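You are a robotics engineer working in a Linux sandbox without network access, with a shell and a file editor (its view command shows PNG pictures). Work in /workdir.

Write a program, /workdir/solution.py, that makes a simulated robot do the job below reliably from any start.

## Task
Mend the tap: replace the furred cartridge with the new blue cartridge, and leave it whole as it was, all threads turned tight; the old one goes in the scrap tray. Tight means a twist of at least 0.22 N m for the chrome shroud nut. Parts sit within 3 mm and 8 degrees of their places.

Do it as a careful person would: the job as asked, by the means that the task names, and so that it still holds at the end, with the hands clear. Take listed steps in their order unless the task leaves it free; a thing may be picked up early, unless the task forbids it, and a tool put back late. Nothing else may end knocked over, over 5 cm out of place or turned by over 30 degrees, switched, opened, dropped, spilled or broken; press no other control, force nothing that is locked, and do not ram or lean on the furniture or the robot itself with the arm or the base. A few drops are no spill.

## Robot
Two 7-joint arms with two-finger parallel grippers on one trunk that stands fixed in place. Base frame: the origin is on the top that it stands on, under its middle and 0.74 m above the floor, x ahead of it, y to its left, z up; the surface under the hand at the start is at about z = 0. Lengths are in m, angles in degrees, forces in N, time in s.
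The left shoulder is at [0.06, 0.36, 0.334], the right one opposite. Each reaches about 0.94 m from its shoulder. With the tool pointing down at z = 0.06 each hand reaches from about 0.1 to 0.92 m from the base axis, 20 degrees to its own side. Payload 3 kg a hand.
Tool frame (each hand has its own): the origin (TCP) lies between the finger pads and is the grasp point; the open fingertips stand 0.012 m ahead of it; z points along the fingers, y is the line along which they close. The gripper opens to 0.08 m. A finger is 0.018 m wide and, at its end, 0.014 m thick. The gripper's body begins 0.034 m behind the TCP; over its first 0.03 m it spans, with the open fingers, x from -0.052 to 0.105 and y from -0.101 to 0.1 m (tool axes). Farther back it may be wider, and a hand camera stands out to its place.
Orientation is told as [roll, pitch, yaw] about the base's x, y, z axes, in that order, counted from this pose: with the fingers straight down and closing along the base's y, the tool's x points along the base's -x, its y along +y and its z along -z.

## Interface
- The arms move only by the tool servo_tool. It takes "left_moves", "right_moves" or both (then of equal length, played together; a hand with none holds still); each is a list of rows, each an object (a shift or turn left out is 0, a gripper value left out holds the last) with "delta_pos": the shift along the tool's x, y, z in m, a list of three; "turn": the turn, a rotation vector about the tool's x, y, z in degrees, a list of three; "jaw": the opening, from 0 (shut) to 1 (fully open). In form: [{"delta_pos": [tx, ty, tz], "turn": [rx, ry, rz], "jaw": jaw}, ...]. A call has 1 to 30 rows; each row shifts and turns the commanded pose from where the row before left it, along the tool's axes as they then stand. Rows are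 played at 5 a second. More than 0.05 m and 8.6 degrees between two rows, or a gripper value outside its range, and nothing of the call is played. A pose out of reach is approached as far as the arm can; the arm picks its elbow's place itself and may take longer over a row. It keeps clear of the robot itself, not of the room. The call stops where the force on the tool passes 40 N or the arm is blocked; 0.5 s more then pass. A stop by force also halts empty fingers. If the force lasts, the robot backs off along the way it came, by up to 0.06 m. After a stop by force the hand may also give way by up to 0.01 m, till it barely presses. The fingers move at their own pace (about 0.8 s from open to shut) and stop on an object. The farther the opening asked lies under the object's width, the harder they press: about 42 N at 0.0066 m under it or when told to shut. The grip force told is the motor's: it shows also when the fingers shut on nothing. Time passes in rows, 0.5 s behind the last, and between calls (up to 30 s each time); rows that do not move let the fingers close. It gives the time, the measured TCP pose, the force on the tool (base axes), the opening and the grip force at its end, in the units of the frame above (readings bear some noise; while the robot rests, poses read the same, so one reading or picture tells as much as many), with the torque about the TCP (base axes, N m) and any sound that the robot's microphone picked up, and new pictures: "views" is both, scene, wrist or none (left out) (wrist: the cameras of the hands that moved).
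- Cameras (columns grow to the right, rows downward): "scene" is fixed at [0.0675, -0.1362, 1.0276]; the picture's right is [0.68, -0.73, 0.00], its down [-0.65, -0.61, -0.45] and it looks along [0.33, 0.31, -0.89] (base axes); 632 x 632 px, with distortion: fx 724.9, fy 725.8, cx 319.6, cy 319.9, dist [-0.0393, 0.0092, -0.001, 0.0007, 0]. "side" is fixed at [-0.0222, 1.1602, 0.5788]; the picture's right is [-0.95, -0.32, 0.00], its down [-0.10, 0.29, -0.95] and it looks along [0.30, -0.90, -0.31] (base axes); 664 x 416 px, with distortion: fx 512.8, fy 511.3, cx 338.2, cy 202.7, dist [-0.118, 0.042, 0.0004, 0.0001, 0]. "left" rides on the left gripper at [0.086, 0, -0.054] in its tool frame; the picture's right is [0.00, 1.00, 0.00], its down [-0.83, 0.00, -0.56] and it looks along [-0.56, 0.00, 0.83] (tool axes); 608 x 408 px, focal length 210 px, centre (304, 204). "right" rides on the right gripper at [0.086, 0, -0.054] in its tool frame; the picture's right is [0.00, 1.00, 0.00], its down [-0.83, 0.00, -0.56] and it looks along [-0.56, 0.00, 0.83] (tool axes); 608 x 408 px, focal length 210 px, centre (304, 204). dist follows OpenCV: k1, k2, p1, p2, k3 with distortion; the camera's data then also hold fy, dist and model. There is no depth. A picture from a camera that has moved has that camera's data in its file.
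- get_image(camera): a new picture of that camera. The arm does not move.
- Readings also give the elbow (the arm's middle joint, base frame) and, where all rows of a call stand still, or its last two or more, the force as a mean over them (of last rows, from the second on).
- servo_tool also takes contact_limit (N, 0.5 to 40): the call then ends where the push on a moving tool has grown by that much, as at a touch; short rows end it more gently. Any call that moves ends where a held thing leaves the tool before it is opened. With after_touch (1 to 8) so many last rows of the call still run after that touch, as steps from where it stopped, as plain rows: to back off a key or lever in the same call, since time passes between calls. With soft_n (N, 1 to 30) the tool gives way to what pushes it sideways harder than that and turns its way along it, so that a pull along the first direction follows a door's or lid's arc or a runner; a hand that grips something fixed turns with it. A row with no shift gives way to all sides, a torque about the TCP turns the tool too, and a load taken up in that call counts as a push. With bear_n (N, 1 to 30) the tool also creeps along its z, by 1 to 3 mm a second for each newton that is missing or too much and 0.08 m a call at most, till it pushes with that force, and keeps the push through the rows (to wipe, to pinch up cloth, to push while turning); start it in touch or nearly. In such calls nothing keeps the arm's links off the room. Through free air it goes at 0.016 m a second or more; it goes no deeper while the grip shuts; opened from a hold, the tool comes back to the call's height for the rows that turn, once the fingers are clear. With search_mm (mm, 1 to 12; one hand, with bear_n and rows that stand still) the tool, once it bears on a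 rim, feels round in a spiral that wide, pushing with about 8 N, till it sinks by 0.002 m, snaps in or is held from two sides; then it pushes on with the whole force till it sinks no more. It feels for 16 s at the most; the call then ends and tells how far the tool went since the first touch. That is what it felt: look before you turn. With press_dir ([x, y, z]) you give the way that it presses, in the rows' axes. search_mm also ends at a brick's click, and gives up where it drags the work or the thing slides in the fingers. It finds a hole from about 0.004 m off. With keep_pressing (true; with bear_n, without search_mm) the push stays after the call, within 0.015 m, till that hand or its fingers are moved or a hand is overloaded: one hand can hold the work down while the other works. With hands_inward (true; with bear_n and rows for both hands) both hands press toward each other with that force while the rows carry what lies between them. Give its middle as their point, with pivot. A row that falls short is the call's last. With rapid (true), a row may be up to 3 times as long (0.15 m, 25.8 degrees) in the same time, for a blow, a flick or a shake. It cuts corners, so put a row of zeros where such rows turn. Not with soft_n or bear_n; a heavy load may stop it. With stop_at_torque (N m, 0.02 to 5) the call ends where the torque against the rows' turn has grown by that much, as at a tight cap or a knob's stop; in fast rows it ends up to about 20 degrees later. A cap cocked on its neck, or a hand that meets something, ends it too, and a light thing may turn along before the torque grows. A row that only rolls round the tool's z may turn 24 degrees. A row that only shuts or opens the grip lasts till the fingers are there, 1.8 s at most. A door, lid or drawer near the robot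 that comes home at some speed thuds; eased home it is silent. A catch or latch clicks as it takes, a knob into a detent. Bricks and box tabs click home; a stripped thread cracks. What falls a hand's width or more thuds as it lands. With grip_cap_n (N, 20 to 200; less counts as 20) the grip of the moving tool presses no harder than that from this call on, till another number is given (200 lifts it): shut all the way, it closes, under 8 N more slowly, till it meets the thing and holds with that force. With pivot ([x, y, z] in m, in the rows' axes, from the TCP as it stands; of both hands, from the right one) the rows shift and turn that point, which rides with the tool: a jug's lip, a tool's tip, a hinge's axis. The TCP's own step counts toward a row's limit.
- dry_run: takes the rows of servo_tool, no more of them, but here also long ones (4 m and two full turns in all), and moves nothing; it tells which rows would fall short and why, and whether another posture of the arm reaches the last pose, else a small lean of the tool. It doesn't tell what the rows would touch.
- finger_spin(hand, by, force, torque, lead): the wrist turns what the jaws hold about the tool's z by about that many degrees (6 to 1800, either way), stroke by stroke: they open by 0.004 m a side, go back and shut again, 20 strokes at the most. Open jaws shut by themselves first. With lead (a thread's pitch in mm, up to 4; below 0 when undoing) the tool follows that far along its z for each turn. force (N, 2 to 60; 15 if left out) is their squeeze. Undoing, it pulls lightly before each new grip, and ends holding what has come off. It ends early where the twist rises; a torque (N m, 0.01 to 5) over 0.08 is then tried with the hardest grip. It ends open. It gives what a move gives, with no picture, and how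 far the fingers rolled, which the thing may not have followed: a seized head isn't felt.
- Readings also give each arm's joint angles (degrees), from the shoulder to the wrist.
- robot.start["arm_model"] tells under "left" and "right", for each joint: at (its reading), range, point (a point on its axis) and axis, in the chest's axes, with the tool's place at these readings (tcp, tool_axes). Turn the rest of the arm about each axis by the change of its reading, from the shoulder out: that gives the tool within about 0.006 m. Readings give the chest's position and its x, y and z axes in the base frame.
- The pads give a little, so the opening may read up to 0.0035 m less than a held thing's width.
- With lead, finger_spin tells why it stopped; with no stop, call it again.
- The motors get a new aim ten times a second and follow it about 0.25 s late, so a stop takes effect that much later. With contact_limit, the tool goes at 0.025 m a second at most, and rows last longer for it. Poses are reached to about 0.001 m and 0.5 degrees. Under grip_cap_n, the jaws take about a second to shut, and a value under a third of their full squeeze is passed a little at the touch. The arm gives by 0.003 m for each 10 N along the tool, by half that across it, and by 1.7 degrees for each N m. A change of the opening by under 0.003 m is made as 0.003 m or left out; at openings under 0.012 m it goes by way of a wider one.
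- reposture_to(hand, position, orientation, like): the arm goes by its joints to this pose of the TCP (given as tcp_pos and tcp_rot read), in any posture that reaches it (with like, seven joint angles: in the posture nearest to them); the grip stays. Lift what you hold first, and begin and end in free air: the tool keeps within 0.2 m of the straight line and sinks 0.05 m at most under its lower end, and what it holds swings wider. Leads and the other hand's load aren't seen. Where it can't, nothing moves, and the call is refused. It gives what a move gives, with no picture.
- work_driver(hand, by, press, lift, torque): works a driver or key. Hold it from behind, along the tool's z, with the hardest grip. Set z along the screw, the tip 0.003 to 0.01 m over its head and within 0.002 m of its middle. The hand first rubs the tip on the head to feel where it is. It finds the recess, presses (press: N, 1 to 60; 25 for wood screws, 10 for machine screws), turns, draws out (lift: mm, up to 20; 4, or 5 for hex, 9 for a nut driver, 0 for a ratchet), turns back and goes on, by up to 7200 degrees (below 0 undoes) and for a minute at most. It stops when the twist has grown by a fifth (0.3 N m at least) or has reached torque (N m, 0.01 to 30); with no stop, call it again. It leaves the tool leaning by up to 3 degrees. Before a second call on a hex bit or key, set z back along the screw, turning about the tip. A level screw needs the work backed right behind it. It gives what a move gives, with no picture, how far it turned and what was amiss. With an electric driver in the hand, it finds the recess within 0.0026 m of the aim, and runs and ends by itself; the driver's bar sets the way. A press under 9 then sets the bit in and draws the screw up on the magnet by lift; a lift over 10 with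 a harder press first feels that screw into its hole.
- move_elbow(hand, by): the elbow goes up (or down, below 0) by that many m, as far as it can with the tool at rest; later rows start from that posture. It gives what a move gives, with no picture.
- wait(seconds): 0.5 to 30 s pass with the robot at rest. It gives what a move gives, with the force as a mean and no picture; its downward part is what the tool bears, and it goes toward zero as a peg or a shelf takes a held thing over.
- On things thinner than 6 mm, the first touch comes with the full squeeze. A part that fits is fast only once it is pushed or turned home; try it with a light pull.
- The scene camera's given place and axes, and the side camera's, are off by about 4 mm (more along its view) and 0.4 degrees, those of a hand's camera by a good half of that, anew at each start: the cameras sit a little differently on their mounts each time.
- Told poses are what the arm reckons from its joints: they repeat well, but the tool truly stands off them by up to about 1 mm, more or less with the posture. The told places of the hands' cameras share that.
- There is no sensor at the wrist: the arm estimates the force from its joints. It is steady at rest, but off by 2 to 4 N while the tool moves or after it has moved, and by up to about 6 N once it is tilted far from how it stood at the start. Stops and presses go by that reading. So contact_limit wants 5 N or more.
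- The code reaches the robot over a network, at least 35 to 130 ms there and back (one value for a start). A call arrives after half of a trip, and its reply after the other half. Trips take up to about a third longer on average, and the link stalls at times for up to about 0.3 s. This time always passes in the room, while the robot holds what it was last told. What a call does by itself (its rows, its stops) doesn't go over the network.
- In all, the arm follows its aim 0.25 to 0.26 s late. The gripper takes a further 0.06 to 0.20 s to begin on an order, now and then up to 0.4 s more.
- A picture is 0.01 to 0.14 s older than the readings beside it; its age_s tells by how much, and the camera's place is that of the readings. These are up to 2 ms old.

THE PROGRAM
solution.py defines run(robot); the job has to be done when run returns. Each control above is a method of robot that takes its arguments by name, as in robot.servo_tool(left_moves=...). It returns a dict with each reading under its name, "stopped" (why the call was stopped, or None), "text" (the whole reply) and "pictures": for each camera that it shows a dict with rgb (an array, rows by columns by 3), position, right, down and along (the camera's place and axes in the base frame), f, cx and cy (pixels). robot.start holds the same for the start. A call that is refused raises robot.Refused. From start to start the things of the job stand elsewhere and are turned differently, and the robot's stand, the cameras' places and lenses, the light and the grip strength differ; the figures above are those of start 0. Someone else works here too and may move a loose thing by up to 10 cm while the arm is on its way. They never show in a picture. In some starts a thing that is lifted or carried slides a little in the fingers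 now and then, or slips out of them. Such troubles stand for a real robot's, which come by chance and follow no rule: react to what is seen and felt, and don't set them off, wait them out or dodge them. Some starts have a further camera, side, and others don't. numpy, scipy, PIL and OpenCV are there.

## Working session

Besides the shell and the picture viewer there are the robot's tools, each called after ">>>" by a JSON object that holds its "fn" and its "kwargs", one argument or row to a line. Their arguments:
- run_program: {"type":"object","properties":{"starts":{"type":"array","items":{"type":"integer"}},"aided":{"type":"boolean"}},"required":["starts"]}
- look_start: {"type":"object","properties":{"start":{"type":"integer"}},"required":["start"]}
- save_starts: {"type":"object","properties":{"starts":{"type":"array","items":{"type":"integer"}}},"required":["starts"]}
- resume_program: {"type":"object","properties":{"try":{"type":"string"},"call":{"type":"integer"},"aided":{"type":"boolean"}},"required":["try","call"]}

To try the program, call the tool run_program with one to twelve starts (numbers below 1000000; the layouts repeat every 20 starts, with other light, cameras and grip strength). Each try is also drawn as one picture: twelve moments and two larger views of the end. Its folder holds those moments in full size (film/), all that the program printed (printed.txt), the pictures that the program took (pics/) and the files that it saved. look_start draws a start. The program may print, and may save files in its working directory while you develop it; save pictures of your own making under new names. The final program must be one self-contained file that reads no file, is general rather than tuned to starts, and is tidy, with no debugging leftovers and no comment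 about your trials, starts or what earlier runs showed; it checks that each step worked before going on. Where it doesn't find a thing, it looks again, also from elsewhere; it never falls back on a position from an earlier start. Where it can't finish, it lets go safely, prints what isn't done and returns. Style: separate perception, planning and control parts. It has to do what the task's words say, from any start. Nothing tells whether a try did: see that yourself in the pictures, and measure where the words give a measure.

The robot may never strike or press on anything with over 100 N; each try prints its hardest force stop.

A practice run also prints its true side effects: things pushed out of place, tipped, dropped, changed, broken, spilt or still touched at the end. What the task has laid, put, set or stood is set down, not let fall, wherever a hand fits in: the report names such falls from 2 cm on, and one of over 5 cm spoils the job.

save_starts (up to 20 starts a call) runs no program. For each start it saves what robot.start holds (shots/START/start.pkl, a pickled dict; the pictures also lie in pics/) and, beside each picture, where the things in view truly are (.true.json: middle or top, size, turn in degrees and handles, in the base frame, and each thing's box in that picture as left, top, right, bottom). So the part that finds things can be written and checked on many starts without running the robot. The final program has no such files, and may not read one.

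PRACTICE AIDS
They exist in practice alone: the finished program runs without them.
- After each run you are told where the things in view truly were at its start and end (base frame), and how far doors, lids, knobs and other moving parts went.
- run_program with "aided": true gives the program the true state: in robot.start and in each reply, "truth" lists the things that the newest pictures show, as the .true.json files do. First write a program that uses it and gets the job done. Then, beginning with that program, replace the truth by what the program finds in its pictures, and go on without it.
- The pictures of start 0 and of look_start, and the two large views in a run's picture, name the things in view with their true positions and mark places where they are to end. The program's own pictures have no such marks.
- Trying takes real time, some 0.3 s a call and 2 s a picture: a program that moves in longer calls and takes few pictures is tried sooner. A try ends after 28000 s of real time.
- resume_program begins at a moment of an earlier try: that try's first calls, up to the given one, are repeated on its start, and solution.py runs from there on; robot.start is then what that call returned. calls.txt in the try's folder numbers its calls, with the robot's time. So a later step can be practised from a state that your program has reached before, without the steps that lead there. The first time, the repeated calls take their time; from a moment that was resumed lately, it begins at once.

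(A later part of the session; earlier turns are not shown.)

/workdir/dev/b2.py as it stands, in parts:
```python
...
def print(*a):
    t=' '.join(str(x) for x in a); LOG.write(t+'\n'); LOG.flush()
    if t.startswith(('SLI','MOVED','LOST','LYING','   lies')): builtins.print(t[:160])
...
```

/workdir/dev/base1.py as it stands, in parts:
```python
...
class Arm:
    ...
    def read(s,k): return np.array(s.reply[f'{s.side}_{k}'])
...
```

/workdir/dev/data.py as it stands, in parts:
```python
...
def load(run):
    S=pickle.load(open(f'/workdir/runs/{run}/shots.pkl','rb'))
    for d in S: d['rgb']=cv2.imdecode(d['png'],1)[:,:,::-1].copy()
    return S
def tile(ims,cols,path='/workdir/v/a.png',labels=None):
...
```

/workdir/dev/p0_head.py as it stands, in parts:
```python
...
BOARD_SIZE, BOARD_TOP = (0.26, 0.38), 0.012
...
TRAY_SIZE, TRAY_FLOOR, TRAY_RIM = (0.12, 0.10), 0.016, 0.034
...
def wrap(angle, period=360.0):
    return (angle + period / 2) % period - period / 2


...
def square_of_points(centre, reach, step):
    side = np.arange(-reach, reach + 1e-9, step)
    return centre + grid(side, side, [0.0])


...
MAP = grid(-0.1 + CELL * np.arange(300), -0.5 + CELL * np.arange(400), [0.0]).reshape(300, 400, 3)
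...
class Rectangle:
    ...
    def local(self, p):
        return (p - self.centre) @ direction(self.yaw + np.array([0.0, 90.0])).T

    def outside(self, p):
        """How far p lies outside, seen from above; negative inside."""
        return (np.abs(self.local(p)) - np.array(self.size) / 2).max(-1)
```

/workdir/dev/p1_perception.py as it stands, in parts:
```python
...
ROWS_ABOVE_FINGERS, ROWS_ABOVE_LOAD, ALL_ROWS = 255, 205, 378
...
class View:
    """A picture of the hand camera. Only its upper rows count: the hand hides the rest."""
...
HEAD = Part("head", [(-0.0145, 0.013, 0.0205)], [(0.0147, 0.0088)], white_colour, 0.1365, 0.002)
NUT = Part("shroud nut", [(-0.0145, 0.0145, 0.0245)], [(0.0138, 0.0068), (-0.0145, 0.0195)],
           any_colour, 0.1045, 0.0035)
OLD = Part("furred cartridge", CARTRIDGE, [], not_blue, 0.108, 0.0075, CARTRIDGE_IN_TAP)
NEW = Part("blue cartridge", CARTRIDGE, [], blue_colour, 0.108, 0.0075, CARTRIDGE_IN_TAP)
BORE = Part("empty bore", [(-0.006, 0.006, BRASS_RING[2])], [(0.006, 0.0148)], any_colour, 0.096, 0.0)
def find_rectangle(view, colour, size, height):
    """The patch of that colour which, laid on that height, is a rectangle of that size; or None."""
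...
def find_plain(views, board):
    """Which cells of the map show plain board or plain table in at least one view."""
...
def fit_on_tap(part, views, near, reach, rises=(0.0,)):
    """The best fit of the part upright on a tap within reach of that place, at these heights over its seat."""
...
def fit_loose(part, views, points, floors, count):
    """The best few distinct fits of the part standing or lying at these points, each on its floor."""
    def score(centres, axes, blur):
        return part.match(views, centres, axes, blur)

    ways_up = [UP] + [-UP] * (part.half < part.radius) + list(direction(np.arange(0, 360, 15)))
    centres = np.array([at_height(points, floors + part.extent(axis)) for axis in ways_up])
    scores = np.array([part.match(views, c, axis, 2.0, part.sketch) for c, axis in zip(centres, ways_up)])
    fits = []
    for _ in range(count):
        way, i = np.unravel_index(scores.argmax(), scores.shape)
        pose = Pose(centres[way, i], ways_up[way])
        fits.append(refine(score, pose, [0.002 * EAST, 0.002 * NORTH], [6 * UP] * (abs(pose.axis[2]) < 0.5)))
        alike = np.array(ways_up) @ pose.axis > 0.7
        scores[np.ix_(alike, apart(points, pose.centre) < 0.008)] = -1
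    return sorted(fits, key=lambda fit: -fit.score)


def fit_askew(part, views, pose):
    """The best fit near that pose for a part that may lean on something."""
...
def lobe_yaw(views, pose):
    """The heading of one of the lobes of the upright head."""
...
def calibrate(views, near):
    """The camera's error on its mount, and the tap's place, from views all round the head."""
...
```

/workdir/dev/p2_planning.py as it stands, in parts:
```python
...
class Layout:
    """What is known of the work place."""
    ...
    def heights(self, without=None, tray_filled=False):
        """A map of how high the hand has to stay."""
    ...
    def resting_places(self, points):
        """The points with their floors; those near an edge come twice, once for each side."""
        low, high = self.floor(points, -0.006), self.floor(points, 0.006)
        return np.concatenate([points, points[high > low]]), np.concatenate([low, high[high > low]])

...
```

```bash
cd /workdir/dev; cat base1.py; cat b2.py; cat data.py per.py
```

```text
import numpy as np, cv2, pickle
from scipy.spatial.transform import Rotation
UP=np.array([0,0,1.])
DOWN=np.diag([-1.,1.,-1.])
def attitude(yaw,tilt=0.):
    return Rotation.from_euler('z',yaw,degrees=True).as_matrix()@DOWN@Rotation.from_euler('y',tilt,degrees=True).as_matrix()
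def wrap(a,period=360.): return (a+period/2)%period-period/2
class Arm:
    def __init__(s,robot,side):
        s.robot,s.side=robot,side
        s.reply=robot.start; s.yaw=0.;s.tilt=0.
        s.resync()
        s.shoulder=np.array(robot.start['arm_model'][side]['point'][0][:2])
    def read(s,k): return np.array(s.reply[f'{s.side}_{k}'])
    @property
    def pos(s): return s.read('tcp_pos')
    @property
    def rot(s): return Rotation.from_euler('xyz',s.read('tcp_rot'),degrees=True).as_matrix()@DOWN
    def resync(s):
        s.aim,s.aimR=s.pos,s.rot
        y=s.rot[:,1]; s.yaw+=wrap(np.degrees(np.arctan2(-y[0],y[1]))-s.yaw)
        s.tilt=np.degrees(np.arctan2(s.rot[2,0],-s.rot[2,2]))
    def rows(s,p,yaw,tilt,step):
        p=np.array(p,float)
        n=int(np.ceil(max(1e-3,np.linalg.norm(p-s.aim)/step,np.hypot(yaw-s.yaw,tilt-s.tilt)/8.)))
        P,R=s.aim,s.aimR; out=[]
        for k in np.arange(1,n+1)/n:
            Pn=s.aim+k*(p-s.aim); Rn=attitude(s.yaw+k*(yaw-s.yaw),s.tilt+k*(tilt-s.tilt))
            out.append({'delta_pos':(R.T@(Pn-P)).tolist(),'turn':Rotation.from_matrix(R.T@Rn).as_rotvec(degrees=True).tolist()})
            P,R=Pn,Rn
        return out
    def servo(s,rows,**kw):
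        s.reply=s.robot.servo_tool(**{s.side+'_moves':rows},**kw); return s.reply
    def notes(s): return [x[:110] for x in s.reply['text'].split('\n') if not x.startswith(('left_','right_','chest','t:','stops so')) and 'joints allow' not in x]
    def go(s,p,yaw=None,tilt=0.,step=0.035,jaw=None,settle=False,**kw):
        yaw=s.yaw if yaw is None else yaw
        rows=s.rows(p,yaw,tilt,step)
        if jaw is not None: rows[0]['jaw']=jaw/0.08
        if settle: rows+=[{}]
        ok=True
        while rows and ok:
            s.servo(rows[:30],**kw); rows=rows[30:]
            ok=not s.reply['stopped'] and 'out of reach' not in s.reply['text']
        if ok:
            s.aim=np.array(p,float); s.yaw,s.tilt=yaw,tilt; s.aimR=attitude(yaw,tilt)
            ERR.append(np.r_[(s.pos-s.aim)*1000,step])
            s.aim=s.aim+0.3*(s.pos-s.aim)
            s.aimR=s.aimR@Rotation.from_rotvec(0.3*Rotation.from_matrix(s.aimR.T@s.rot).as_rotvec()).as_matrix()
        else: s.resync()
        n=[x for x in s.notes() if 'as much as was asked' not in x]
        if n: print('   t',s.reply['t'],s.side,s.pos,n)
        return ok
    def jaw(s,w,**kw): s.servo([{'jaw':w/0.08}],**kw); return float(s.read('width'))
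    def roll(s,dyaw,dz=0.,per=20.,**kw):
        n=int(np.ceil(abs(dyaw)/per))
        s.servo([{'turn':[0,0,-dyaw/n],'delta_pos':[0,0,-dz/n]}]*n,**kw)
        s.yaw+=dyaw
        if s.reply['stopped'] or 'out of reach' in s.reply['text']: s.resync(); return False
        s.aim=s.aim+dz*UP; s.aimR=s.aimR@Rotation.from_euler('z',-dyaw,degrees=True).as_matrix()
        return True
ERR=[]
SHOTS=[]
TRUTH={}
def shot(arm,tag,cam=None):
    cam=cam or arm.side
    r=arm.robot.get_image(camera=cam); p=r['pictures'][cam]
    T={x['name']:x for x in r.get('truth') or []}; TRUTH.update(T)
    d={k:v for k,v in p.items() if k!='rgb'}
    d.update(png=cv2.imencode('.png',p['rgb'][:,:,::-1])[1],tag=tag,cam=cam,tcp=arm.pos,rot=arm.rot,width=float(arm.read('width')),truth=T,t=arm.reply['t'])
    SHOTS.append(d); return T
import builtins
LOG=open('log.txt','w')
def print(*a):
    t=' '.join(str(x) for x in a); LOG.write(t+'\n'); LOG.flush()
    if t.startswith(('SLI','MOVED','LOST','LYING','   lies')): builtins.print(t[:160])
class Lost(Exception): pass
NAMES={'head':'white tap head','nut':'chrome shroud nut','old':'furred cartridge','new':'blue cartridge'}
def hand_points(w):
    P=[]
    def box(x,y,z):
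        g=np.meshgrid(*[np.linspace(a,b,max(2,int((b-a)/0.008)+1)) for a,b in (x,y,z)]); P.append(np.stack([a.ravel() for a in g],1))
    box((-0.052,0.052),(-0.101,0.101),(-0.035,-0.034)); box((0.05,0.105),(-0.035,0.035),(-0.035,-0.034))
    for z in np.linspace(-0.034,0.012,8):
        o=0.014+max(0,-0.004-z)*0.9
        for sg in(1,-1):
            a,b=sorted((sg*w/2,sg*(w/2+o))); box((-0.01,0.01),(a,b),(z,z+1e-4))
    return np.vstack(P)
def heightmap(tap,skip=()):
    Hm=np.zeros((400,400),np.float32)
    def px(p): return (np.array(p)[...,::-1]+[0.5,0.2])/0.004
    def rect(c,s,yaw,h):
        R=attitude(yaw)[:2,:2]; q=np.array([[1,1],[1,-1],[-1,-1],[-1,1]])*np.array(s)/2@R.T+c
        m=np.zeros_like(Hm); cv2.fillConvexPoly(m,np.round(px(q)).astype(np.int32),h); np.maximum(Hm,m,out=Hm)
    t=tap[:2]
    rect(t,(0.12,0.16),0,0.032); rect(t,(0.07,0.07),0,0.152); rect(t+[-0.06,0],(0.125,0.04),0,0.085)
    rect(t+[0.3,0.1],(0.35,0.6),0,0.25); rect(t+[0.05,-0.3],(0.25,0.3),0,0.07); rect([0.02,0],(0.16,0.14),0,0.5)
    for n,x in TRUTH.items():
        if n in skip: continue
        if n=='scrap tray': rect(x['centre'][:2],(0.13,0.11),x['yaw'],0.034)
        if n in NAMES.values(): rect(x['centre'][:2],(0.06,0.06),0,x['foot_top_z'][1])
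    return lambda P: Hm[np.round((P[:,0]+0.2)/0.004).astype(int),np.round((P[:,1]+0.5)/0.004).astype(int)]
def free(hm,p,yaw,w):
    P=hand_points(w)@attitude(yaw).T+p
    return (P[:,2]-hm(P)).min()>0.003
def heading(arm,p): d=p[:2]-arm.shoulder; return np.degrees(np.arctan2(d[1],d[0]))
def run(robot):
    try: job(robot)
    except Lost as e: print('LOST',e)
    finally:
        pickle.dump(SHOTS,open('shots.pkl','wb')); E=np.array(ERR)
        print('err fast',E[E[:,3]>0.02,:3].std(0).round(2),'slow',E[E[:,3]<0.02,:3].std(0).round(2))
def job(robot):
    R,L=Arm(robot,'right'),Arm(robot,'left')
    TRUTH.update({x['name']:x for x in robot.start['truth']})
    L.go([0.27,0.72,0.42],50); R.go([0.27,-0.72,0.42],-50)
    shot(R,'scene','scene')
    tap=np.array(TRUTH[NAMES['head']]['centre']); tap[2]=0
    first={k:np.array(v['centre']) for k,v in TRUTH.items() if 'centre' in v}
    def moved(tag):
        for k,v in TRUTH.items():
            if 'centre' not in v: continue
            c=np.array(v['centre'])
            if k in first and np.linalg.norm(c-first[k])>0.004 and k not in busy: print('MOVED',tag,k,first[k],c,v.get('yaw'),v.get('tilt'),'t',R.reply['t'])
            first[k]=c
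    busy=set(); last={}
    def look(tag): T=shot(R,tag); moved(tag); return T
    Y=round(heading(R,tap)+45)
    R.go(tap+[-0.08,0.1,0.36],0,settle=True); look('survey')
    for dy,z,off in ((-90,0.24,0),(-45,0.19,0),(0,0.24,0.03),(45,0.19,0),(90,0.24,0),(0,0.19,0)):
        R.go(tap+[0,off,z],Y+dy,settle=True); look('calib')
    def carry(name,*a,**k):
        ok=R.go(*a,**k)
        if R.read('width')<{'head':0.034,'nut':0.044,'old':0.022,'new':0.022}[name] or 'left the tool' in R.reply['text']:
            print('SLIP',name,R.pos,R.reply['t']); robot.wait(seconds=2)
            R.go(R.pos*[1,1,0]+[0,0,0.3],jaw=0.08,settle=True); shot(R,'lost'); R.go([0.27,-0.72,0.42],-50); shot(R,'lost','scene')
            print('   lies',{k:TRUTH[NAMES[name]].get(k) for k in('centre','yaw','tilt')}); raise Lost(name)
        return ok
    def inhand(name,tag):
        T=look('held_'+name); x=T.get(NAMES[name])
        if x:
            o=R.rot.T@(np.array(x['centre'])-R.pos)*1000
            if tag not in('grip','loose') and name in last and (np.linalg.norm(o-last[name])>2.5 or x['tilt']>2): print('SLIDE',name,tag,last[name].round(1),o.round(1),x['tilt'],R.reply['t'])
            last[name]=o
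        if x: print('  held',name,tag,(R.rot.T@(np.array(x['centre'])-R.pos)*1000).round(1),x['tilt'],round(wrap(x['yaw']-R.yaw)),R.read('width'))
    def spot(name,yaw0):
        hm=heightmap(tap,[NAMES[name]]); best=None
        for x in np.arange(-0.25,0.07,0.01):
            for y in np.arange(-0.2,0.26,0.01):
                u=max(abs(x+0.03)-0.13,abs(y-0.095)-0.19)
                if abs(u)<0.028: continue
                p=tap+[x,y,0.031 if u<0 else 0.019]; ring=p+0.035*np.array([[np.cos(a),np.sin(a),0] for a in np.arange(0,6.3,0.5)]+[[0,0,0]])
                if hm(ring).max()>0.0 or not 0.38<np.linalg.norm(p[:2]-R.shoulder)<0.76 or p[0]<0.17: continue
                for yw in np.arange(heading(R,p)-75,heading(R,p)+170,15.):
                    c=np.hypot(x,y)+abs(yw-Y)*1e-4
                    if (best is None or c<best[0]) and free(hm,p,yw,0.066): best=(c,p,yw)
        return best[1],best[2]
    def park(name):
        p,yw=spot(name,Y)
        carry(name,[p[0],p[1],R.aim[2]],yw); carry(name,p+[0,0,0.025]); inhand(name,'park')
        carry(name,p-[0,0,0.008],step=0.003,contact_limit=6); print('  parked',name,R.pos,yw)
        R.jaw(0.066); R.go(p+[0,0,0.07],settle=True); T=look('free_'+name); busy.discard(NAMES[name]); R.go([p[0],p[1],0.19]); return yw
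    def pick(name,dz,w,yaw=None):
        for k in range(3):
            p=np.array(TRUTH[NAMES[name]]['centre'])+[0,0,dz]; hm=heightmap(tap,[NAMES[name]]); h=heading(R,p)+45
            ys=sorted(np.arange(h-120,h+125,15.),key=lambda y:abs(y-(yaw if yaw is not None else h)))
            yw=next((y for y in ys if free(hm,p,y,w)),ys[0])
            R.go([p[0],p[1],0.19],max(yw-50,h-130),jaw=w,settle=True); look('far_'+name)
            if np.linalg.norm(np.array(TRUTH[NAMES[name]]['centre'])+[0,0,dz]-p)>0.004: continue
            R.go([p[0],p[1],0.12],min(yw+50,h+140),settle=True); look('near_'+name)
            R.go([p[0],p[1],p[2]+0.05],yw,settle=True); look('near_'+name)
            if np.linalg.norm(np.array(TRUTH[NAMES[name]]['centre'])+[0,0,dz]-p)>0.004: R.go([p[0],p[1],0.19]); continue
            R.go(p,step=0.008,contact_limit=10); look('at_'+name); busy.add(NAMES[name])
            print('  pick',name,R.pos,yw,R.jaw(0)); inhand(name,'grip'); return
    def seat(name,z,force):
        carry(name,tap+[0,0,z-0.003],step=0.002,contact_limit=7); print('  touch',name,(R.pos-tap)*1000)
        if R.pos[2]>z+0.0025:
            R.servo([{}]*10,bear_n=force,search_mm=4); R.resync(); print('  search',(R.pos-tap)*1000,R.notes())
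    def retry(name,f):
        for k in range(5):
            try: return f()
            except Lost:
                x=TRUTH[NAMES[name]]
                if 30<x['tilt']<150: raise
                print('  RETRY',name); R.go(tap+[-0.08,0.1,0.36],0,settle=True); look('survey')
        raise Lost(name)
    def ontap(name): return np.linalg.norm(np.array(TRUTH[NAMES[name]]['centre'][:2])-tap[:2])<0.004
    def head_off():
        if ontap('head'):
            busy.add(NAMES['head']); R.go(tap+[0,0,0.19],Y,jaw=0.06)
            R.go(tap+[0,0,0.1385],Y,step=0.008); print('head width',R.jaw(0),R.read('gripper_force'))
            inhand('head','grip'); carry('head',tap+[0,0,0.175],step=0.003); inhand('head','off')
        else: pick('head',0.0045,0.06); carry('head',R.aim*[1,1,0]+[0,0,0.175])
        return park('head')
    yh=retry('head',head_off)
    busy.add(NAMES['nut'])
    R.go(tap+[0,0,0.19],Y-90,jaw=0.066,settle=True); look('tap_nut'); z=0.109
    R.go(tap+[0,0,z],step=0.008)
    for k in range(7):
        w=R.jaw(0); ok=R.roll(180,0.00075); z+=0.00075
        if not ok or k==6: print('  undo',k,w,R.pos,R.read('contact_force'),R.notes())
        if k<6: R.jaw(0.064); R.roll(-180)
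    def nut_off():
        if R.read('width')>0.06:
            if ontap('nut'): R.go(tap+[0,0,0.19],Y,jaw=0.066); R.go(tap+[0,0,0.1135],step=0.008); R.jaw(0); R.roll(90)
            else: pick('nut',0.0045,0.066)
        inhand('nut','loose'); carry('nut',R.aim*[1,1,0]+[0,0,0.168],step=0.004); inhand('nut','off'); return park('nut')
    yn=retry('nut',nut_off)
    def old_off():
        if ontap('old'):
            R.go(tap+[0,0,0.18],Y,jaw=0.05,settle=True); look('tap_old'); busy.add(NAMES['old'])
            R.go(tap+[0,0,0.1155],step=0.008); print('old width',R.jaw(0))
        else: pick('old',0.0075,0.056)
        inhand('old','grip'); carry('old',R.aim*[1,1,0]+[0,0,0.16],step=0.005); inhand('old','off')
        for k in range(2):
            c=np.array(TRUTH['scrap tray']['centre']); d=c[:2]-R.shoulder; r=np.linalg.norm(d); c[:2]-=d/r*np.clip(r-0.77,0,0.028)
            carry('old',[c[0],c[1],0.16],heading(R,c)); inhand('old','tray')
        carry('old',[c[0],c[1],0.07]); carry('old',[c[0],c[1],0.045],step=0.003,contact_limit=5); R.jaw(0.045); R.go([c[0],c[1],0.12],settle=True); look('free_old'); R.go([c[0],c[1],0.19])
    retry('old',old_off)
    if TRUTH[NAMES['new']]['tilt']>30: print('LYING'); return
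    def new_in():
        pick('new',0.0075,0.056); carry('new',R.aim*[1,1,0]+[0,0,0.16]); inhand('new','up'); carry('new',tap+[0,0,0.16],Y); carry('new',tap+[0,0,0.148],step=0.003); inhand('new','pre')
        seat('new',0.1155,8); R.jaw(0.05); R.go(tap+[0,0,0.19],settle=True); look('tap_new')
    retry('new',new_in)
    def nut_on():
        pick('nut',0.0045,0.066,yn); carry('nut',R.aim*[1,1,0]+[0,0,0.175]); inhand('nut','up'); carry('nut',tap+[0,0,0.175],Y+90); carry('nut',tap+[0,0,0.165],step=0.003); inhand('nut','pre')
        seat('nut',0.1135,8)
    retry('nut',nut_on)
    for k in range(9):
        ok=R.roll(-180,-0.00075,per=12,stop_at_torque=0.35)
        print('  screw',k,R.pos,round(R.yaw-Y),R.read('contact_force'),R.read('wrist_torque')[2],R.notes())
        if not ok:
            for j in range(4):
                T=[]
                for i in range(4): R.servo([{}]); T.append(R.read('wrist_torque')[2])
                print('    Tz',np.array(T),R.read('tcp_rot')[2])
                if np.mean(T)>0.5: break
                R.roll(-5,per=2.5)
            if np.mean(T)>0.5: break
        R.jaw(0.064); R.roll(Y+90-R.yaw); R.jaw(0)
    R.jaw(0.066); R.go(tap+[0,0,0.19],Y,settle=True); T=look('tap_done'); print('  nut',T[NAMES['nut']]['centre'])
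    def head_on():
        pick('head',0.0045,0.06,yh); carry('head',R.aim*[1,1,0]+[0,0,0.175]); inhand('head','up'); carry('head',tap+[0,0,0.175],Y); carry('head',tap+[0,0,0.165],step=0.003); inhand('head','pre')
        seat('head',0.142,10)
    retry('head',head_on)
    for i in range(8):
        R.servo([{'delta_pos':[0,0,0.0015]},{}]); print('  press',R.pos[2],R.read('contact_force'),R.notes())
        if 'snap' in R.reply['text'] or R.read('contact_force')[2]>32: break
    R.jaw(0.06); R.resync(); R.go(tap+[0,0,0.22],settle=True); T=look('end'); print('END',T[NAMES['head']])
import pickle,cv2,numpy as np,glob
def load(run):
    S=pickle.load(open(f'/workdir/runs/{run}/shots.pkl','rb'))
    for d in S: d['rgb']=cv2.imdecode(d['png'],1)[:,:,::-1].copy()
    return S
def tile(ims,cols,path='/workdir/v/a.png',labels=None):
    h=max(i.shape[0] for i in ims); w=max(i.shape[1] for i in ims)
    rows=(len(ims)+cols-1)//cols; M=np.zeros((rows*h,cols*w,3),np.uint8)
    for k,i in enumerate(ims):
        if i.ndim==2: i=np.dstack([i]*3)
        i=np.ascontiguousarray(i).astype(np.uint8)
        if labels: cv2.putText(i,str(labels[k]),(3,12),0,0.42,(255,255,0),1)
        M[k//cols*h:k//cols*h+i.shape[0],k%cols*w:k%cols*w+i.shape[1]]=i
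    cv2.imwrite(path,M[:,:,::-1])
exec(open('/workdir/dev/p0_head.py').read()+open('/workdir/dev/p1_perception.py').read())
```

```bash
cd /workdir/dev; cat t3.py; cat e15.py; ls /workdir/runs | tail -8; ls /workdir/runs/017_start4; python3 -c "
from data import *
S=load('017_start4'); print([d['tag'] for d in S])
import json; print(json.dumps(S[1]['truth'],default=str)[:2500])
idx=[1,3,8,10,12,16]
tile([S[i]['rgb'] for i in idx],3,labels=[S[i]['tag'] for i in idx])"
```

```text
from data import *
from per import *
import time
np.set_printoptions(precision=2,suppress=True,linewidth=200)
N={'head':('white tap head',HEAD),'nut':('chrome shroud nut',NUT),'old':('furred cartridge',OLD),'new':('blue cartridge',NEW)}
Z=np.zeros(6); H={}; TAP={}
for r in sorted(glob.glob('../runs/01[67]*')):
    r=r.split('/')[-1]; S=load(r); T={}
    for d in S[:8]: T.update(d['truth'])
    tap=np.array(T['white tap head']['centre'])*[1,1,0]
    v=View(S[1],Z); b=find_rectangle(v,board_colour,BOARD_SIZE,BOARD_TOP); t=find_rectangle(v,tray_colour,TRAY_SIZE,0.03)
    t0=time.time(); h=fit_on_tap(HEAD,[v],b.centre,0.2); t1=time.time()-t0
    V=[View(d,Z) for d in S if d['tag']=='calib']; m,p=calibrate(V+[v],h.centre)
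    print(r,'board',(b.centre-tap-[-.03,.095,0])[:2]*1000,round(b.yaw,1),'tray',(t.centre-T['scrap tray']['centre'])[:2]*1000,round(wrap(t.yaw-T['scrap tray']['yaw'],180),1),'head',(h.centre-tap)[:2]*1000,round(h.score,2),round(t1,1),'cal',(p-tap)[:2]*1000,'lobe',[lobe_yaw([x],Pose(at_height(p,HEAD.seat))) for x in V])
    for d in S:
        k=d['tag'].split('_')
        if k[0]=='held' and N[k[1]][0] in d['truth']:
            n,part=N[k[1]]; c=np.array(d['truth'][n]['centre'])-[0,0,0.0005*(k[1]=='head')]+[0,0,0.0003*(k[1]=='nut')]
            if np.linalg.norm(c-d['tcp'])>0.025 or d['width']<0.02: continue
            f=fit_held(part,View(d,m,ALL_ROWS),Pose(d['tcp']-part.grip*UP),d['rot'][:,1])
            H.setdefault(k[1],[]).append(np.r_[d['rot'].T@(f.centre-c)*1000,f.lean,f.score])
        if k[0]=='tap':
            vv=View(d,m); o=[fit_on_tap(q,[vv],tap,0.008) for q in(HEAD,NUT,OLD,NEW,BORE)]
            i={'nut':1,'done':1,'old':2,'new':3}[k[1]]; tt=np.array(d['truth'][['','chrome shroud nut','furred cartridge','blue cartridge'][i]]['centre'])
            TAP.setdefault(k[1],[]).append(np.r_[[x.score for x in o],(o[i].centre-tt)[:2]*1000])
for k,A in H.items(): A=np.array(A); print(k,len(A),'mean',A.mean(0),'std',A.std(0),'min',A.min(0),'max',A.max(0))
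for k,A in TAP.items(): A=np.array(A); print(k,len(A),'min',A.min(0),'max',A.max(0))
def run(robot):
    R,L=Arm(robot,'right'),Arm(robot,'left')
    def dry(arm,way):
        P,Rm=arm.aim,arm.aimR; rows=[]; yaw,tilt=arm.yaw,arm.tilt
        for p,y,t in way:
            n=int(np.ceil(max(1,abs(y-yaw)/60,abs(t-tilt)/30))); P0=P
            for k in np.arange(1,n+1)/n:
                Pn=P0+k*(np.array(p)-P0); Rn=attitude(yaw+k*(y-yaw),tilt+k*(t-tilt))
                rows.append({'delta_pos':(Rm.T@(Pn-P)).tolist(),'turn':Rotation.from_matrix(Rm.T@Rn).as_rotvec(degrees=True).tolist()}); P,Rm=Pn,Rn
            yaw,tilt=y,t
        return robot.dry_run(**{arm.side+'_moves':rows})
    L.go([0.27,0.72,0.42],50); R.go([0.36,0.02,0.25],90)
    rng=np.random.default_rng(0); D=[]
    for i in range(2000):
        p=np.array([rng.uniform(0.1,0.5),rng.uniform(-0.25,0.48),0.03]); h=np.degrees(np.arctan2(p[1]+.36,p[0]-.06))
        y=h+rng.uniform(-125,215); t=rng.choice([0,0,-15,15,-30,30,-38,52,60])
        r=dry(R,[([p[0],p[1],0.19],y,0),([p[0],p[1],0.12],y,t),(p,y,t)])
        D.append((p,y,t,h,r['text']))
    pickle.dump(D,open('reach.pkl','wb'))
017_start5
017_start6
017_start7
017_start8
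017_start9
018_start10
019_start5
020_start11
calls.txt
film
film.png
log.txt
pics
printed.txt
shots.pkl
solution.py
['scene', 'survey', 'calib', 'calib', 'calib', 'calib', 'calib', 'calib', 'held_head', 'held_head', 'held_head', 'free_head', 'tap_nut', 'held_nut', 'held_nut', 'held_nut', 'free_nut', 'tap_old', 'held_old', 'held_old', 'held_old', 'held_old', 'free_old', 'far_new', 'near_new', 'near_new', 'at_new', 'held_new', 'held_new', 'held_new', 'tap_new', 'far_nut', 'near_nut', 'near_nut', 'at_nut', 'held_nut', 'held_nut', 'held_nut', 'tap_done', 'far_head', 'near_head', 'near_head', 'at_head', 'held_head', 'held_head', 'held_head', 'end']
{"blue cartridge": {"name": "blue cartridge", "centre": [0.255, 0.096, 0.042], "size": [0.028, 0.028, 0.06], "yaw": 136.0, "tilt": 0, "foot_top_z": [0.012, 0.072]}, "chrome shroud nut": {"name": "chrome shroud nut", "centre": [0.385, -0.03, 0.104], "size": [0.05, 0.05, 0.029], "yaw": -90.0, "tilt": 0, "foot_top_z": [0.09, 0.119]}, "white tap head": {"name": "white tap head", "centre": [0.385, -0.03, 0.137], "size": [0.042, 0.042, 0.029], "yaw": -90.0, "tilt": 0, "foot_top_z": [0.122, 0.151]}, "scrap": {"name": "scrap", "top": [0.343, 0.193, 0.016], "size": [0.114, 0.094], "yaw": -168.0}, "pillar tap body": {"name": "pillar tap body", "centre": [0.357, -0.03, 0.057], "size": [0.15, 0.166, 0.09], "yaw": -90.0, "tilt": 0, "foot_top_z": [0.012, 0.102]}, "tap parts board": {"name": "tap parts board", "centre": [0.355, 0.065, 0.006], "size": [0.38, 0.26, 0.012], "yaw": -90.0, "tilt": 0, "foot_top_z": [0.0, 0.012]}, "scrap tray": {"name": "scrap tray", "centre": [0.343, 0.193, 0.023], "size": [0.12, 0.1, 0.022], "yaw": -168.0, "tilt": 0, "foot_top_z": [0.012, 0.034]}, "pillar tap leaflet": {"name": "pillar tap leaflet", "centre": [0.613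, 0.124, 0.133], "size": [0.42, 0.193, 0.265], "yaw": -90.0, "tilt": 0, "foot_top_z": [0.0, 0.265]}}
```

View /workdir/start0/pics/000_scene.png

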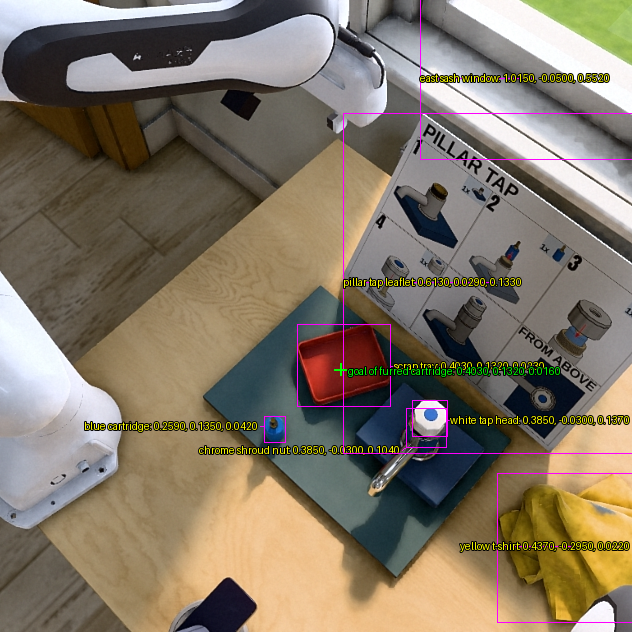

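View /workdir/v/a.png

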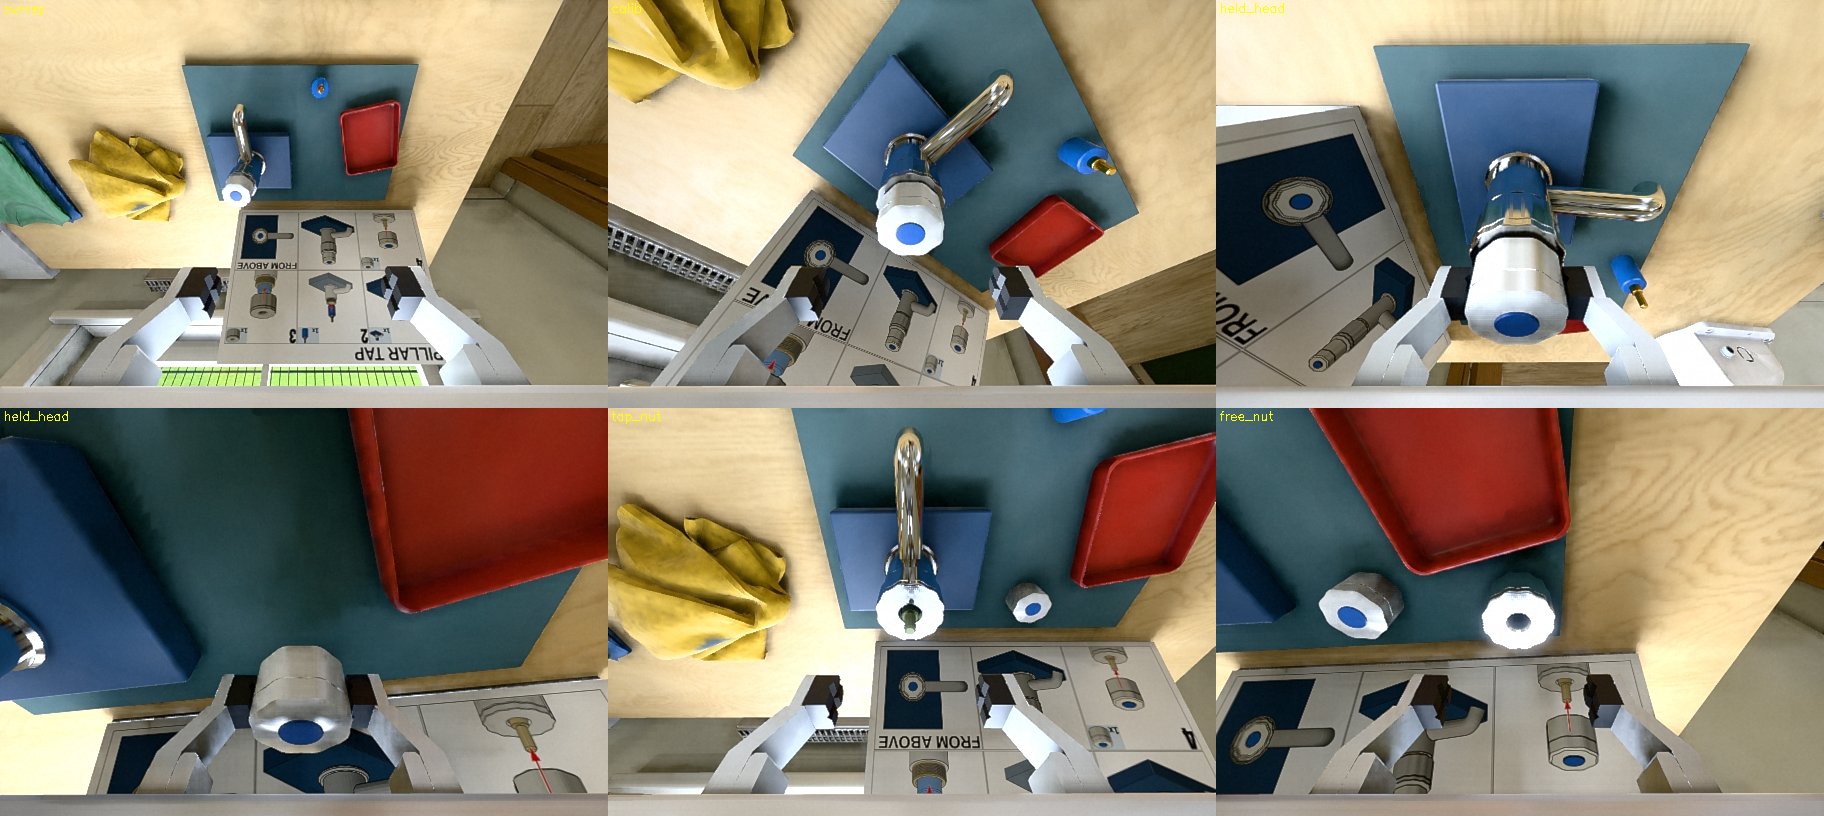

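```bash
cd /workdir/dev; cat > t4.py <<'EOF'
from data import *
exec(open('p0_head.py').read()+open('p1_perception.py').read()+open('p2_planning.py').read())
import time,json
np.set_printoptions(precision=2,suppress=True,linewidth=200)
N={'head':('white tap head',HEAD),'nut':('chrome shroud nut',NUT),'old':('furred cartridge',OLD),'new':('blue cartridge',NEW)}
Z=np.zeros(6); ims=[]
for r in sorted(glob.glob('../runs/017*')):
    r=r.split('/')[-1]; S=load(r); T={}
    for d in S[:8]: T.update(d['truth'])
    v=View(S[1],Z); b=find_rectangle(v,board_colour,BOARD_SIZE,BOARD_TOP); t=find_rectangle(v,tray_colour,TRAY_SIZE,0.03)
    h=fit_on_tap(HEAD,[v],b.centre,0.2)
    V=[View(d,Z) for d in S if d['tag']=='calib']; m,p=calibrate(V+[v],h.centre)
    plain=find_plain([v]+V[::2],b); L=Layout(b,t,p,plain,[BORE,OLD,NUT,HEAD])
    ims.append(np.hstack([plain*255,(L.heights()*1500).clip(0,255)])[::-1,::-1])
    pts=MAP[::2,::2][~plain[::2,::2]]; pts=pts[(b.outside(pts)<0.2)&(b.local(pts)[:,0]<0.16)&(pts[:,0]>0.08)]
    t0=time.time(); f=fit_loose(NEW,[v],*L.resting_places(pts),3)
    print(r,len(pts),round(time.time()-t0,1),[(((x.centre-T['blue cartridge']['centre'])*1000).round(),round(x.lean),round(x.score,2)) for x in f])
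    for k in('new','nut','head'):
        D=[d for d in S if d['tag'] in('far_'+k,'near_'+k)]
        if not D: continue
        n,part=N[k]; c=np.array(D[-1]['truth'][n]['centre']); VV=[View(d,m) for d in D]
        o=[]
        for q in(HEAD,NUT,OLD,NEW):
            f=fit_loose(q,VV[:2],*L.resting_places(square_of_points(c+0.004,0.03,0.003)),3)
            o.append(round(f[0].score,2))
            if q is part: g=f; a=fit_askew(q,VV[:2],f[0])
        hv=fit_loose(part,[View(D[-1],m,ALL_ROWS)],*L.resting_places(square_of_points(c,0.012,0.003)),1)[0]
        print('  ',k,o,(g[0].centre-c)*1000,[(round(x.lean),round(x.score,2)) for x in g],'askew',(a.centre-c)*1000,round(a.lean),round(a.score,2),'hover',(hv.centre-c)*1000,round(hv.score,2), (round(wrap(lobe_yaw(VV,g[0])-D[-1]['truth'][n]['yaw']-22.5,45)) if k=='head' else ''))
tile(ims,2)
for i in range(20):
    s=pickle.load(open(f'/workdir/shots/{i}/start.pkl','rb')); print(i,np.round(s['left_tcp_pos'],2),np.round(s['right_tcp_pos'],2),s['right_tcp_rot'],end=' | ')
EOF
python3 t4.py
```

```text
Traceback (most recent call last):
  File "/workdir/dev/t4.py", line 16, in <module>
    t0=time.time(); f=fit_loose(NEW,[v],*L.resting_places(pts),3)
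                      ~~~~~~~~~^^^^^^^^^^^^^^^^^^^^^^^^^^^^^^^^^^
  File "<string>", line 347, in fit_loose
TypeError: can't multiply sequence by non-int of type 'numpy.bool'
```

View /workdir/v/a.png

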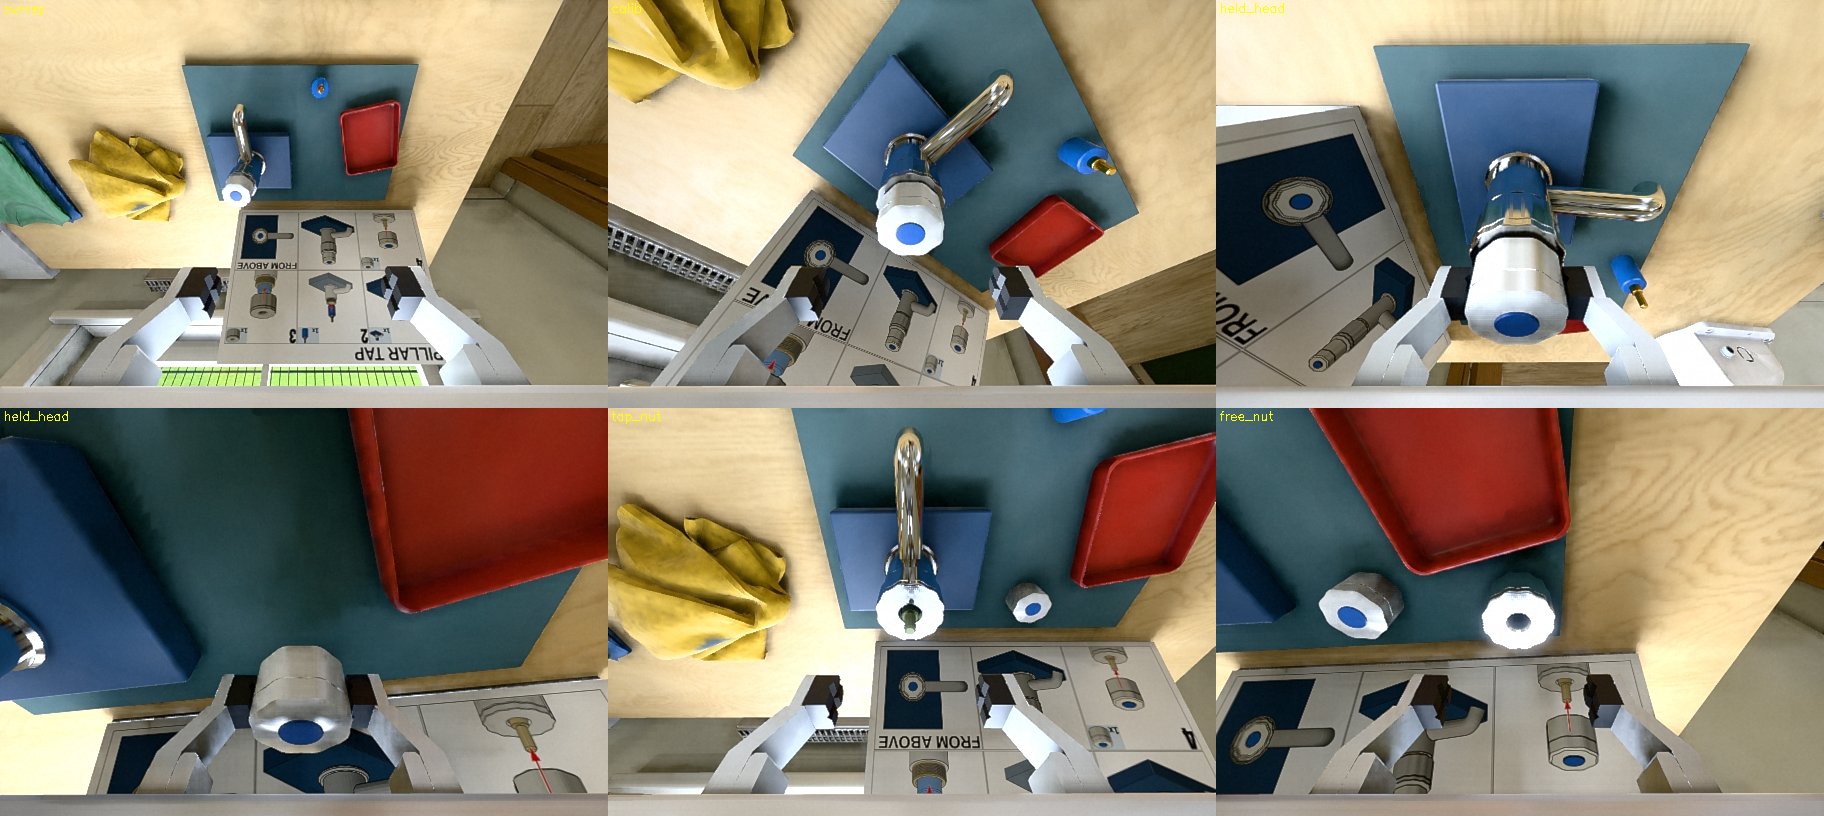

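```bash
cd /workdir/dev; sed -i 's/\[6 \* UP\] \* (abs(pose.axis\[2\]) < 0.5))/[6 * UP] if abs(pose.axis[2]) < 0.5 else [])/' p1_perception.py; python3 t4.py
```

```text
017_start4 1821 0.4 [(array([-1.,  0., -0.]), 0, 0.67), (array([  99., -109.,    4.]), 90, 0.31), (array([  92., -109.,    4.]), 90, 0.28)]
   new [-0.05, 0.22, 0.3, 0.55] [ 0.02  0.33 -0.  ] [(0, 0.55), (90, 0.16), (90, 0.14)] askew [-0.36  0.81 -1.18] 1 0.59 hover [-0.25  0.16 -0.  ] 0.52 
   nut [0.2, 0.55, 0.18, -0.18] [-1.02  0.4  -0.5 ] [(0, 0.55), (90, 0.25), (180, 0.24)] askew [-0.92  0.36 -0.3 ] 1 0.57 hover [-0.72  0.82 -0.5 ] 0.56 
   head [0.7, 0.39, 0.19, 0.03] [-0.62  0.58 -0.5 ] [(0, 0.7), (180, 0.65), (90, 0.3)] askew [-0.47  0.61 -0.7 ] 1 0.7 hover [-0.38  0.7  -2.  ] 0.58 2
017_start5 1770 0.4 [(array([ 1., -1., -0.]), 0, 0.76), (array([  9.,  -3., -16.]), 90, 0.23), (array([ 117., -121.,    4.]), 90, 0.18)]
   new [0.15, 0.27, 0.28, 0.54] [ 1.59 -0.89 -0.  ] [(0, 0.54), (0, 0.31), (90, 0.18)] askew [ 0.92 -0.25 -1.05] 2 0.58 hover [ -1.83   6.37 -12.  ] 0.5 
   nut [0.24, 0.54, 0.18, -0.18] [ 0.84 -0.52 -0.5 ] [(0, 0.54), (90, 0.26), (90, 0.26)] askew [ 0.34 -1.19 -2.19] 2 0.56 hover [ 0.75 -0.44 -0.5 ] 0.54 
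   head [0.74, 0.39, 0.2, -0.04] [ 1.15 -0.32 -0.5 ] [(0, 0.74), (180, 0.72), (180, 0.72)] askew [ 1.18 -0.18 -0.6 ] 1 0.74 hover [ 1.02 -0.24 -0.5 ] 0.71 0
017_start6 2125 0.4 [(array([ 1.,  0., -0.]), 0, 0.57), (array([  65., -155.,    4.]), 90, 0.3), (array([  65., -142.,    4.]), 90, 0.22)]
   new [-0.1, 0.21, 0.3, 0.58] [ 0.34 -0.03 -0.  ] [(0, 0.58), (90, 0.18), (90, 0.18)] askew [0.26 0.03 0.13] 1 0.59 hover [ 0.55 -0.12 -0.  ] 0.55 
   nut [0.23, 0.47, 0.16, -0.2] [ 0.89  0.05 -0.5 ] [(0, 0.47), (180, 0.21), (0, 0.2)] askew [ 0.83  0.64 -0.58] 3 0.48 hover [ 1.01  0.71 -0.5 ] 0.44 
   head [0.67, 0.33, 0.18, 0.05] [ 0.52  0.14 -0.5 ] [(0, 0.67), (180, 0.61), (90, 0.28)] askew [ 0.5  -0.07 -0.97] 1 0.68 hover [ 0.14  0.3  -0.5 ] 0.68 0
017_start7 2253 0.4 [(array([ 0.,  1., -0.]), 0, 0.59), (array([ 15.,  -6., -16.]), 90, 0.25), (array([  8.,   8., -16.]), 90, 0.18)]
   new [-0.11, 0.21, 0.3, 0.54] [ 0.19  0.94 -0.  ] [(0, 0.54), (0, 0.28), (90, 0.16)] askew [-0.11  1.14  0.06] 1 0.55 hover [ 0.18  1.3  -0.  ] 0.58 
   nut [0.25, 0.52, 0.2, -0.16] [ 0.23  0.58 -0.5 ] [(0, 0.52), (90, 0.26), (180, 0.24)] askew [0.53 0.98 0.24] 0 0.53 hover [ 0.02  0.22 -0.5 ] 0.49 
   head [0.73, 0.37, 0.19, 0.01] [ 0.01  0.74 -0.5 ] [(0, 0.73), (180, 0.71), (180, 0.71)] askew [ 0.05  1.06 -1.09] 1 0.74 hover [-0.17  0.77 -0.5 ] 0.71 0
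017_start8 1928 0.4 [(array([ 1., -0., -0.]), 0, 0.51), (array([  5.,   9., -16.]), 90, 0.26), (array([  88., -245.,    4.]), 90, 0.26)]
   new [-0.01, 0.29, 0.31, 0.53] [ 1.13  0.07 -0.  ] [(0, 0.53), (0, 0.53), (90, 0.2)] askew [ 1.08  0.54 -0.68] 1 0.54 hover [ 0.3  -3.18 -0.  ] 0.5 
017_start9 2205 0.4 [(array([ 1.,  1., -0.]), 0, 0.73), (array([ 115., -105.,    4.]), 90, 0.25), (array([121., -40.,   4.]), 90, 0.21)]
   new [-0.11, 0.19, 0.3, 0.55] [ 0.8   0.39 -0.  ] [(0, 0.55), (0, 0.27), (90, 0.17)] askew [ 0.64  0.54 -0.32] 1 0.57 hover [ 0.6   0.32 -0.  ] 0.52 
   nut [0.21, 0.56, 0.15, -0.17] [ 0.51 -0.11 -0.5 ] [(0, 0.56), (180, 0.25), (90, 0.22)] askew [ 0.38  0.15 -0.6 ] 1 0.57 hover [ 0.42  0.38 -0.5 ] 0.48 
   head [0.71, 0.39, 0.18, 0.03] [-0.1   0.11 -0.5 ] [(0, 0.71), (180, 0.67), (180, 0.67)] askew [-0.1   0.11 -0.5 ] 0 0.71 hover [ 0.46 -0.22 -2.  ] 0.64 0
0 [0.48 0.27 0.42] [ 0.65 -0.18  0.38] [0.0, 0.0, 0.0] | 1 [0.53 0.25 0.38] [ 0.6  -0.14  0.37] [0.0, 0.0, 0.1] | 2 [0.64 0.25 0.38] [ 0.5  -0.2   0.35] [0.1, 0.0, 0.0] | 3 [0.6  0.29 0.33] [ 0.65 -0.14  0.37] [0.0, 0.0, 0.0] | 4 [0.55 0.32 0.32] [ 0.67 -0.18  0.42] [0.0, 0.0, 0.0] | 5 [0.61 0.34 0.37] [ 0.61 -0.22  0.38] [0.0, 0.0, 0.0] | 6 [0.57 0.34 0.37] [ 0.61 -0.15  0.4 ] [0.0, 0.0, 0.0] | 7 [0.52 0.35 0.39] [ 0.51 -0.13  0.41] [0.0, 0.0, -0.1] | 8 [0.38 0.41 0.4 ] [0.55 0.01 0.41] [0.0, -0.1, 0.2] | 9 [0.52 0.2  0.39] [ 0.56 -0.18  0.38] [0.1, 0.0, -0.1] | 10 [0.44 0.51 0.34] [0.48 0.07 0.42] [0.0, 0.0, 0.1] | 11 [0.52 0.3  0.33] [ 0.57 -0.26  0.37] [0.1, 0.0, 0.0] | 12 [0.5  0.24 0.35] [ 0.56 -0.15  0.33] [-0.1, 0.0, 0.2] | 13 [0.61 0.24 0.38] [ 0.63 -0.2   0.32] [0.0, 0.0, 0.0] | 14 [0.41 0.55 0.42] [0.55 0.02 0.41] [0.1, 0.0, 0.0] | 15 [0.48 0.44 0.35] [ 0.53 -0.07  0.38] [0.0, -0.1, 0.0]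 | 16 [0.44 0.51 0.38] [0.49 0.   0.35] [0.0, 0.0, 0.0] | 17 [0.6  0.31 0.36] [ 0.6  -0.28  0.32] [0.0, 0.0, 0.1] | 18 [0.63 0.27 0.32] [ 0.55 -0.14  0.42] [0.0, 0.1, -0.1] | 19 [0.48 0.5  0.34] [0.53 0.01 0.32] [0.0, 0.0, 0.0] | 
```

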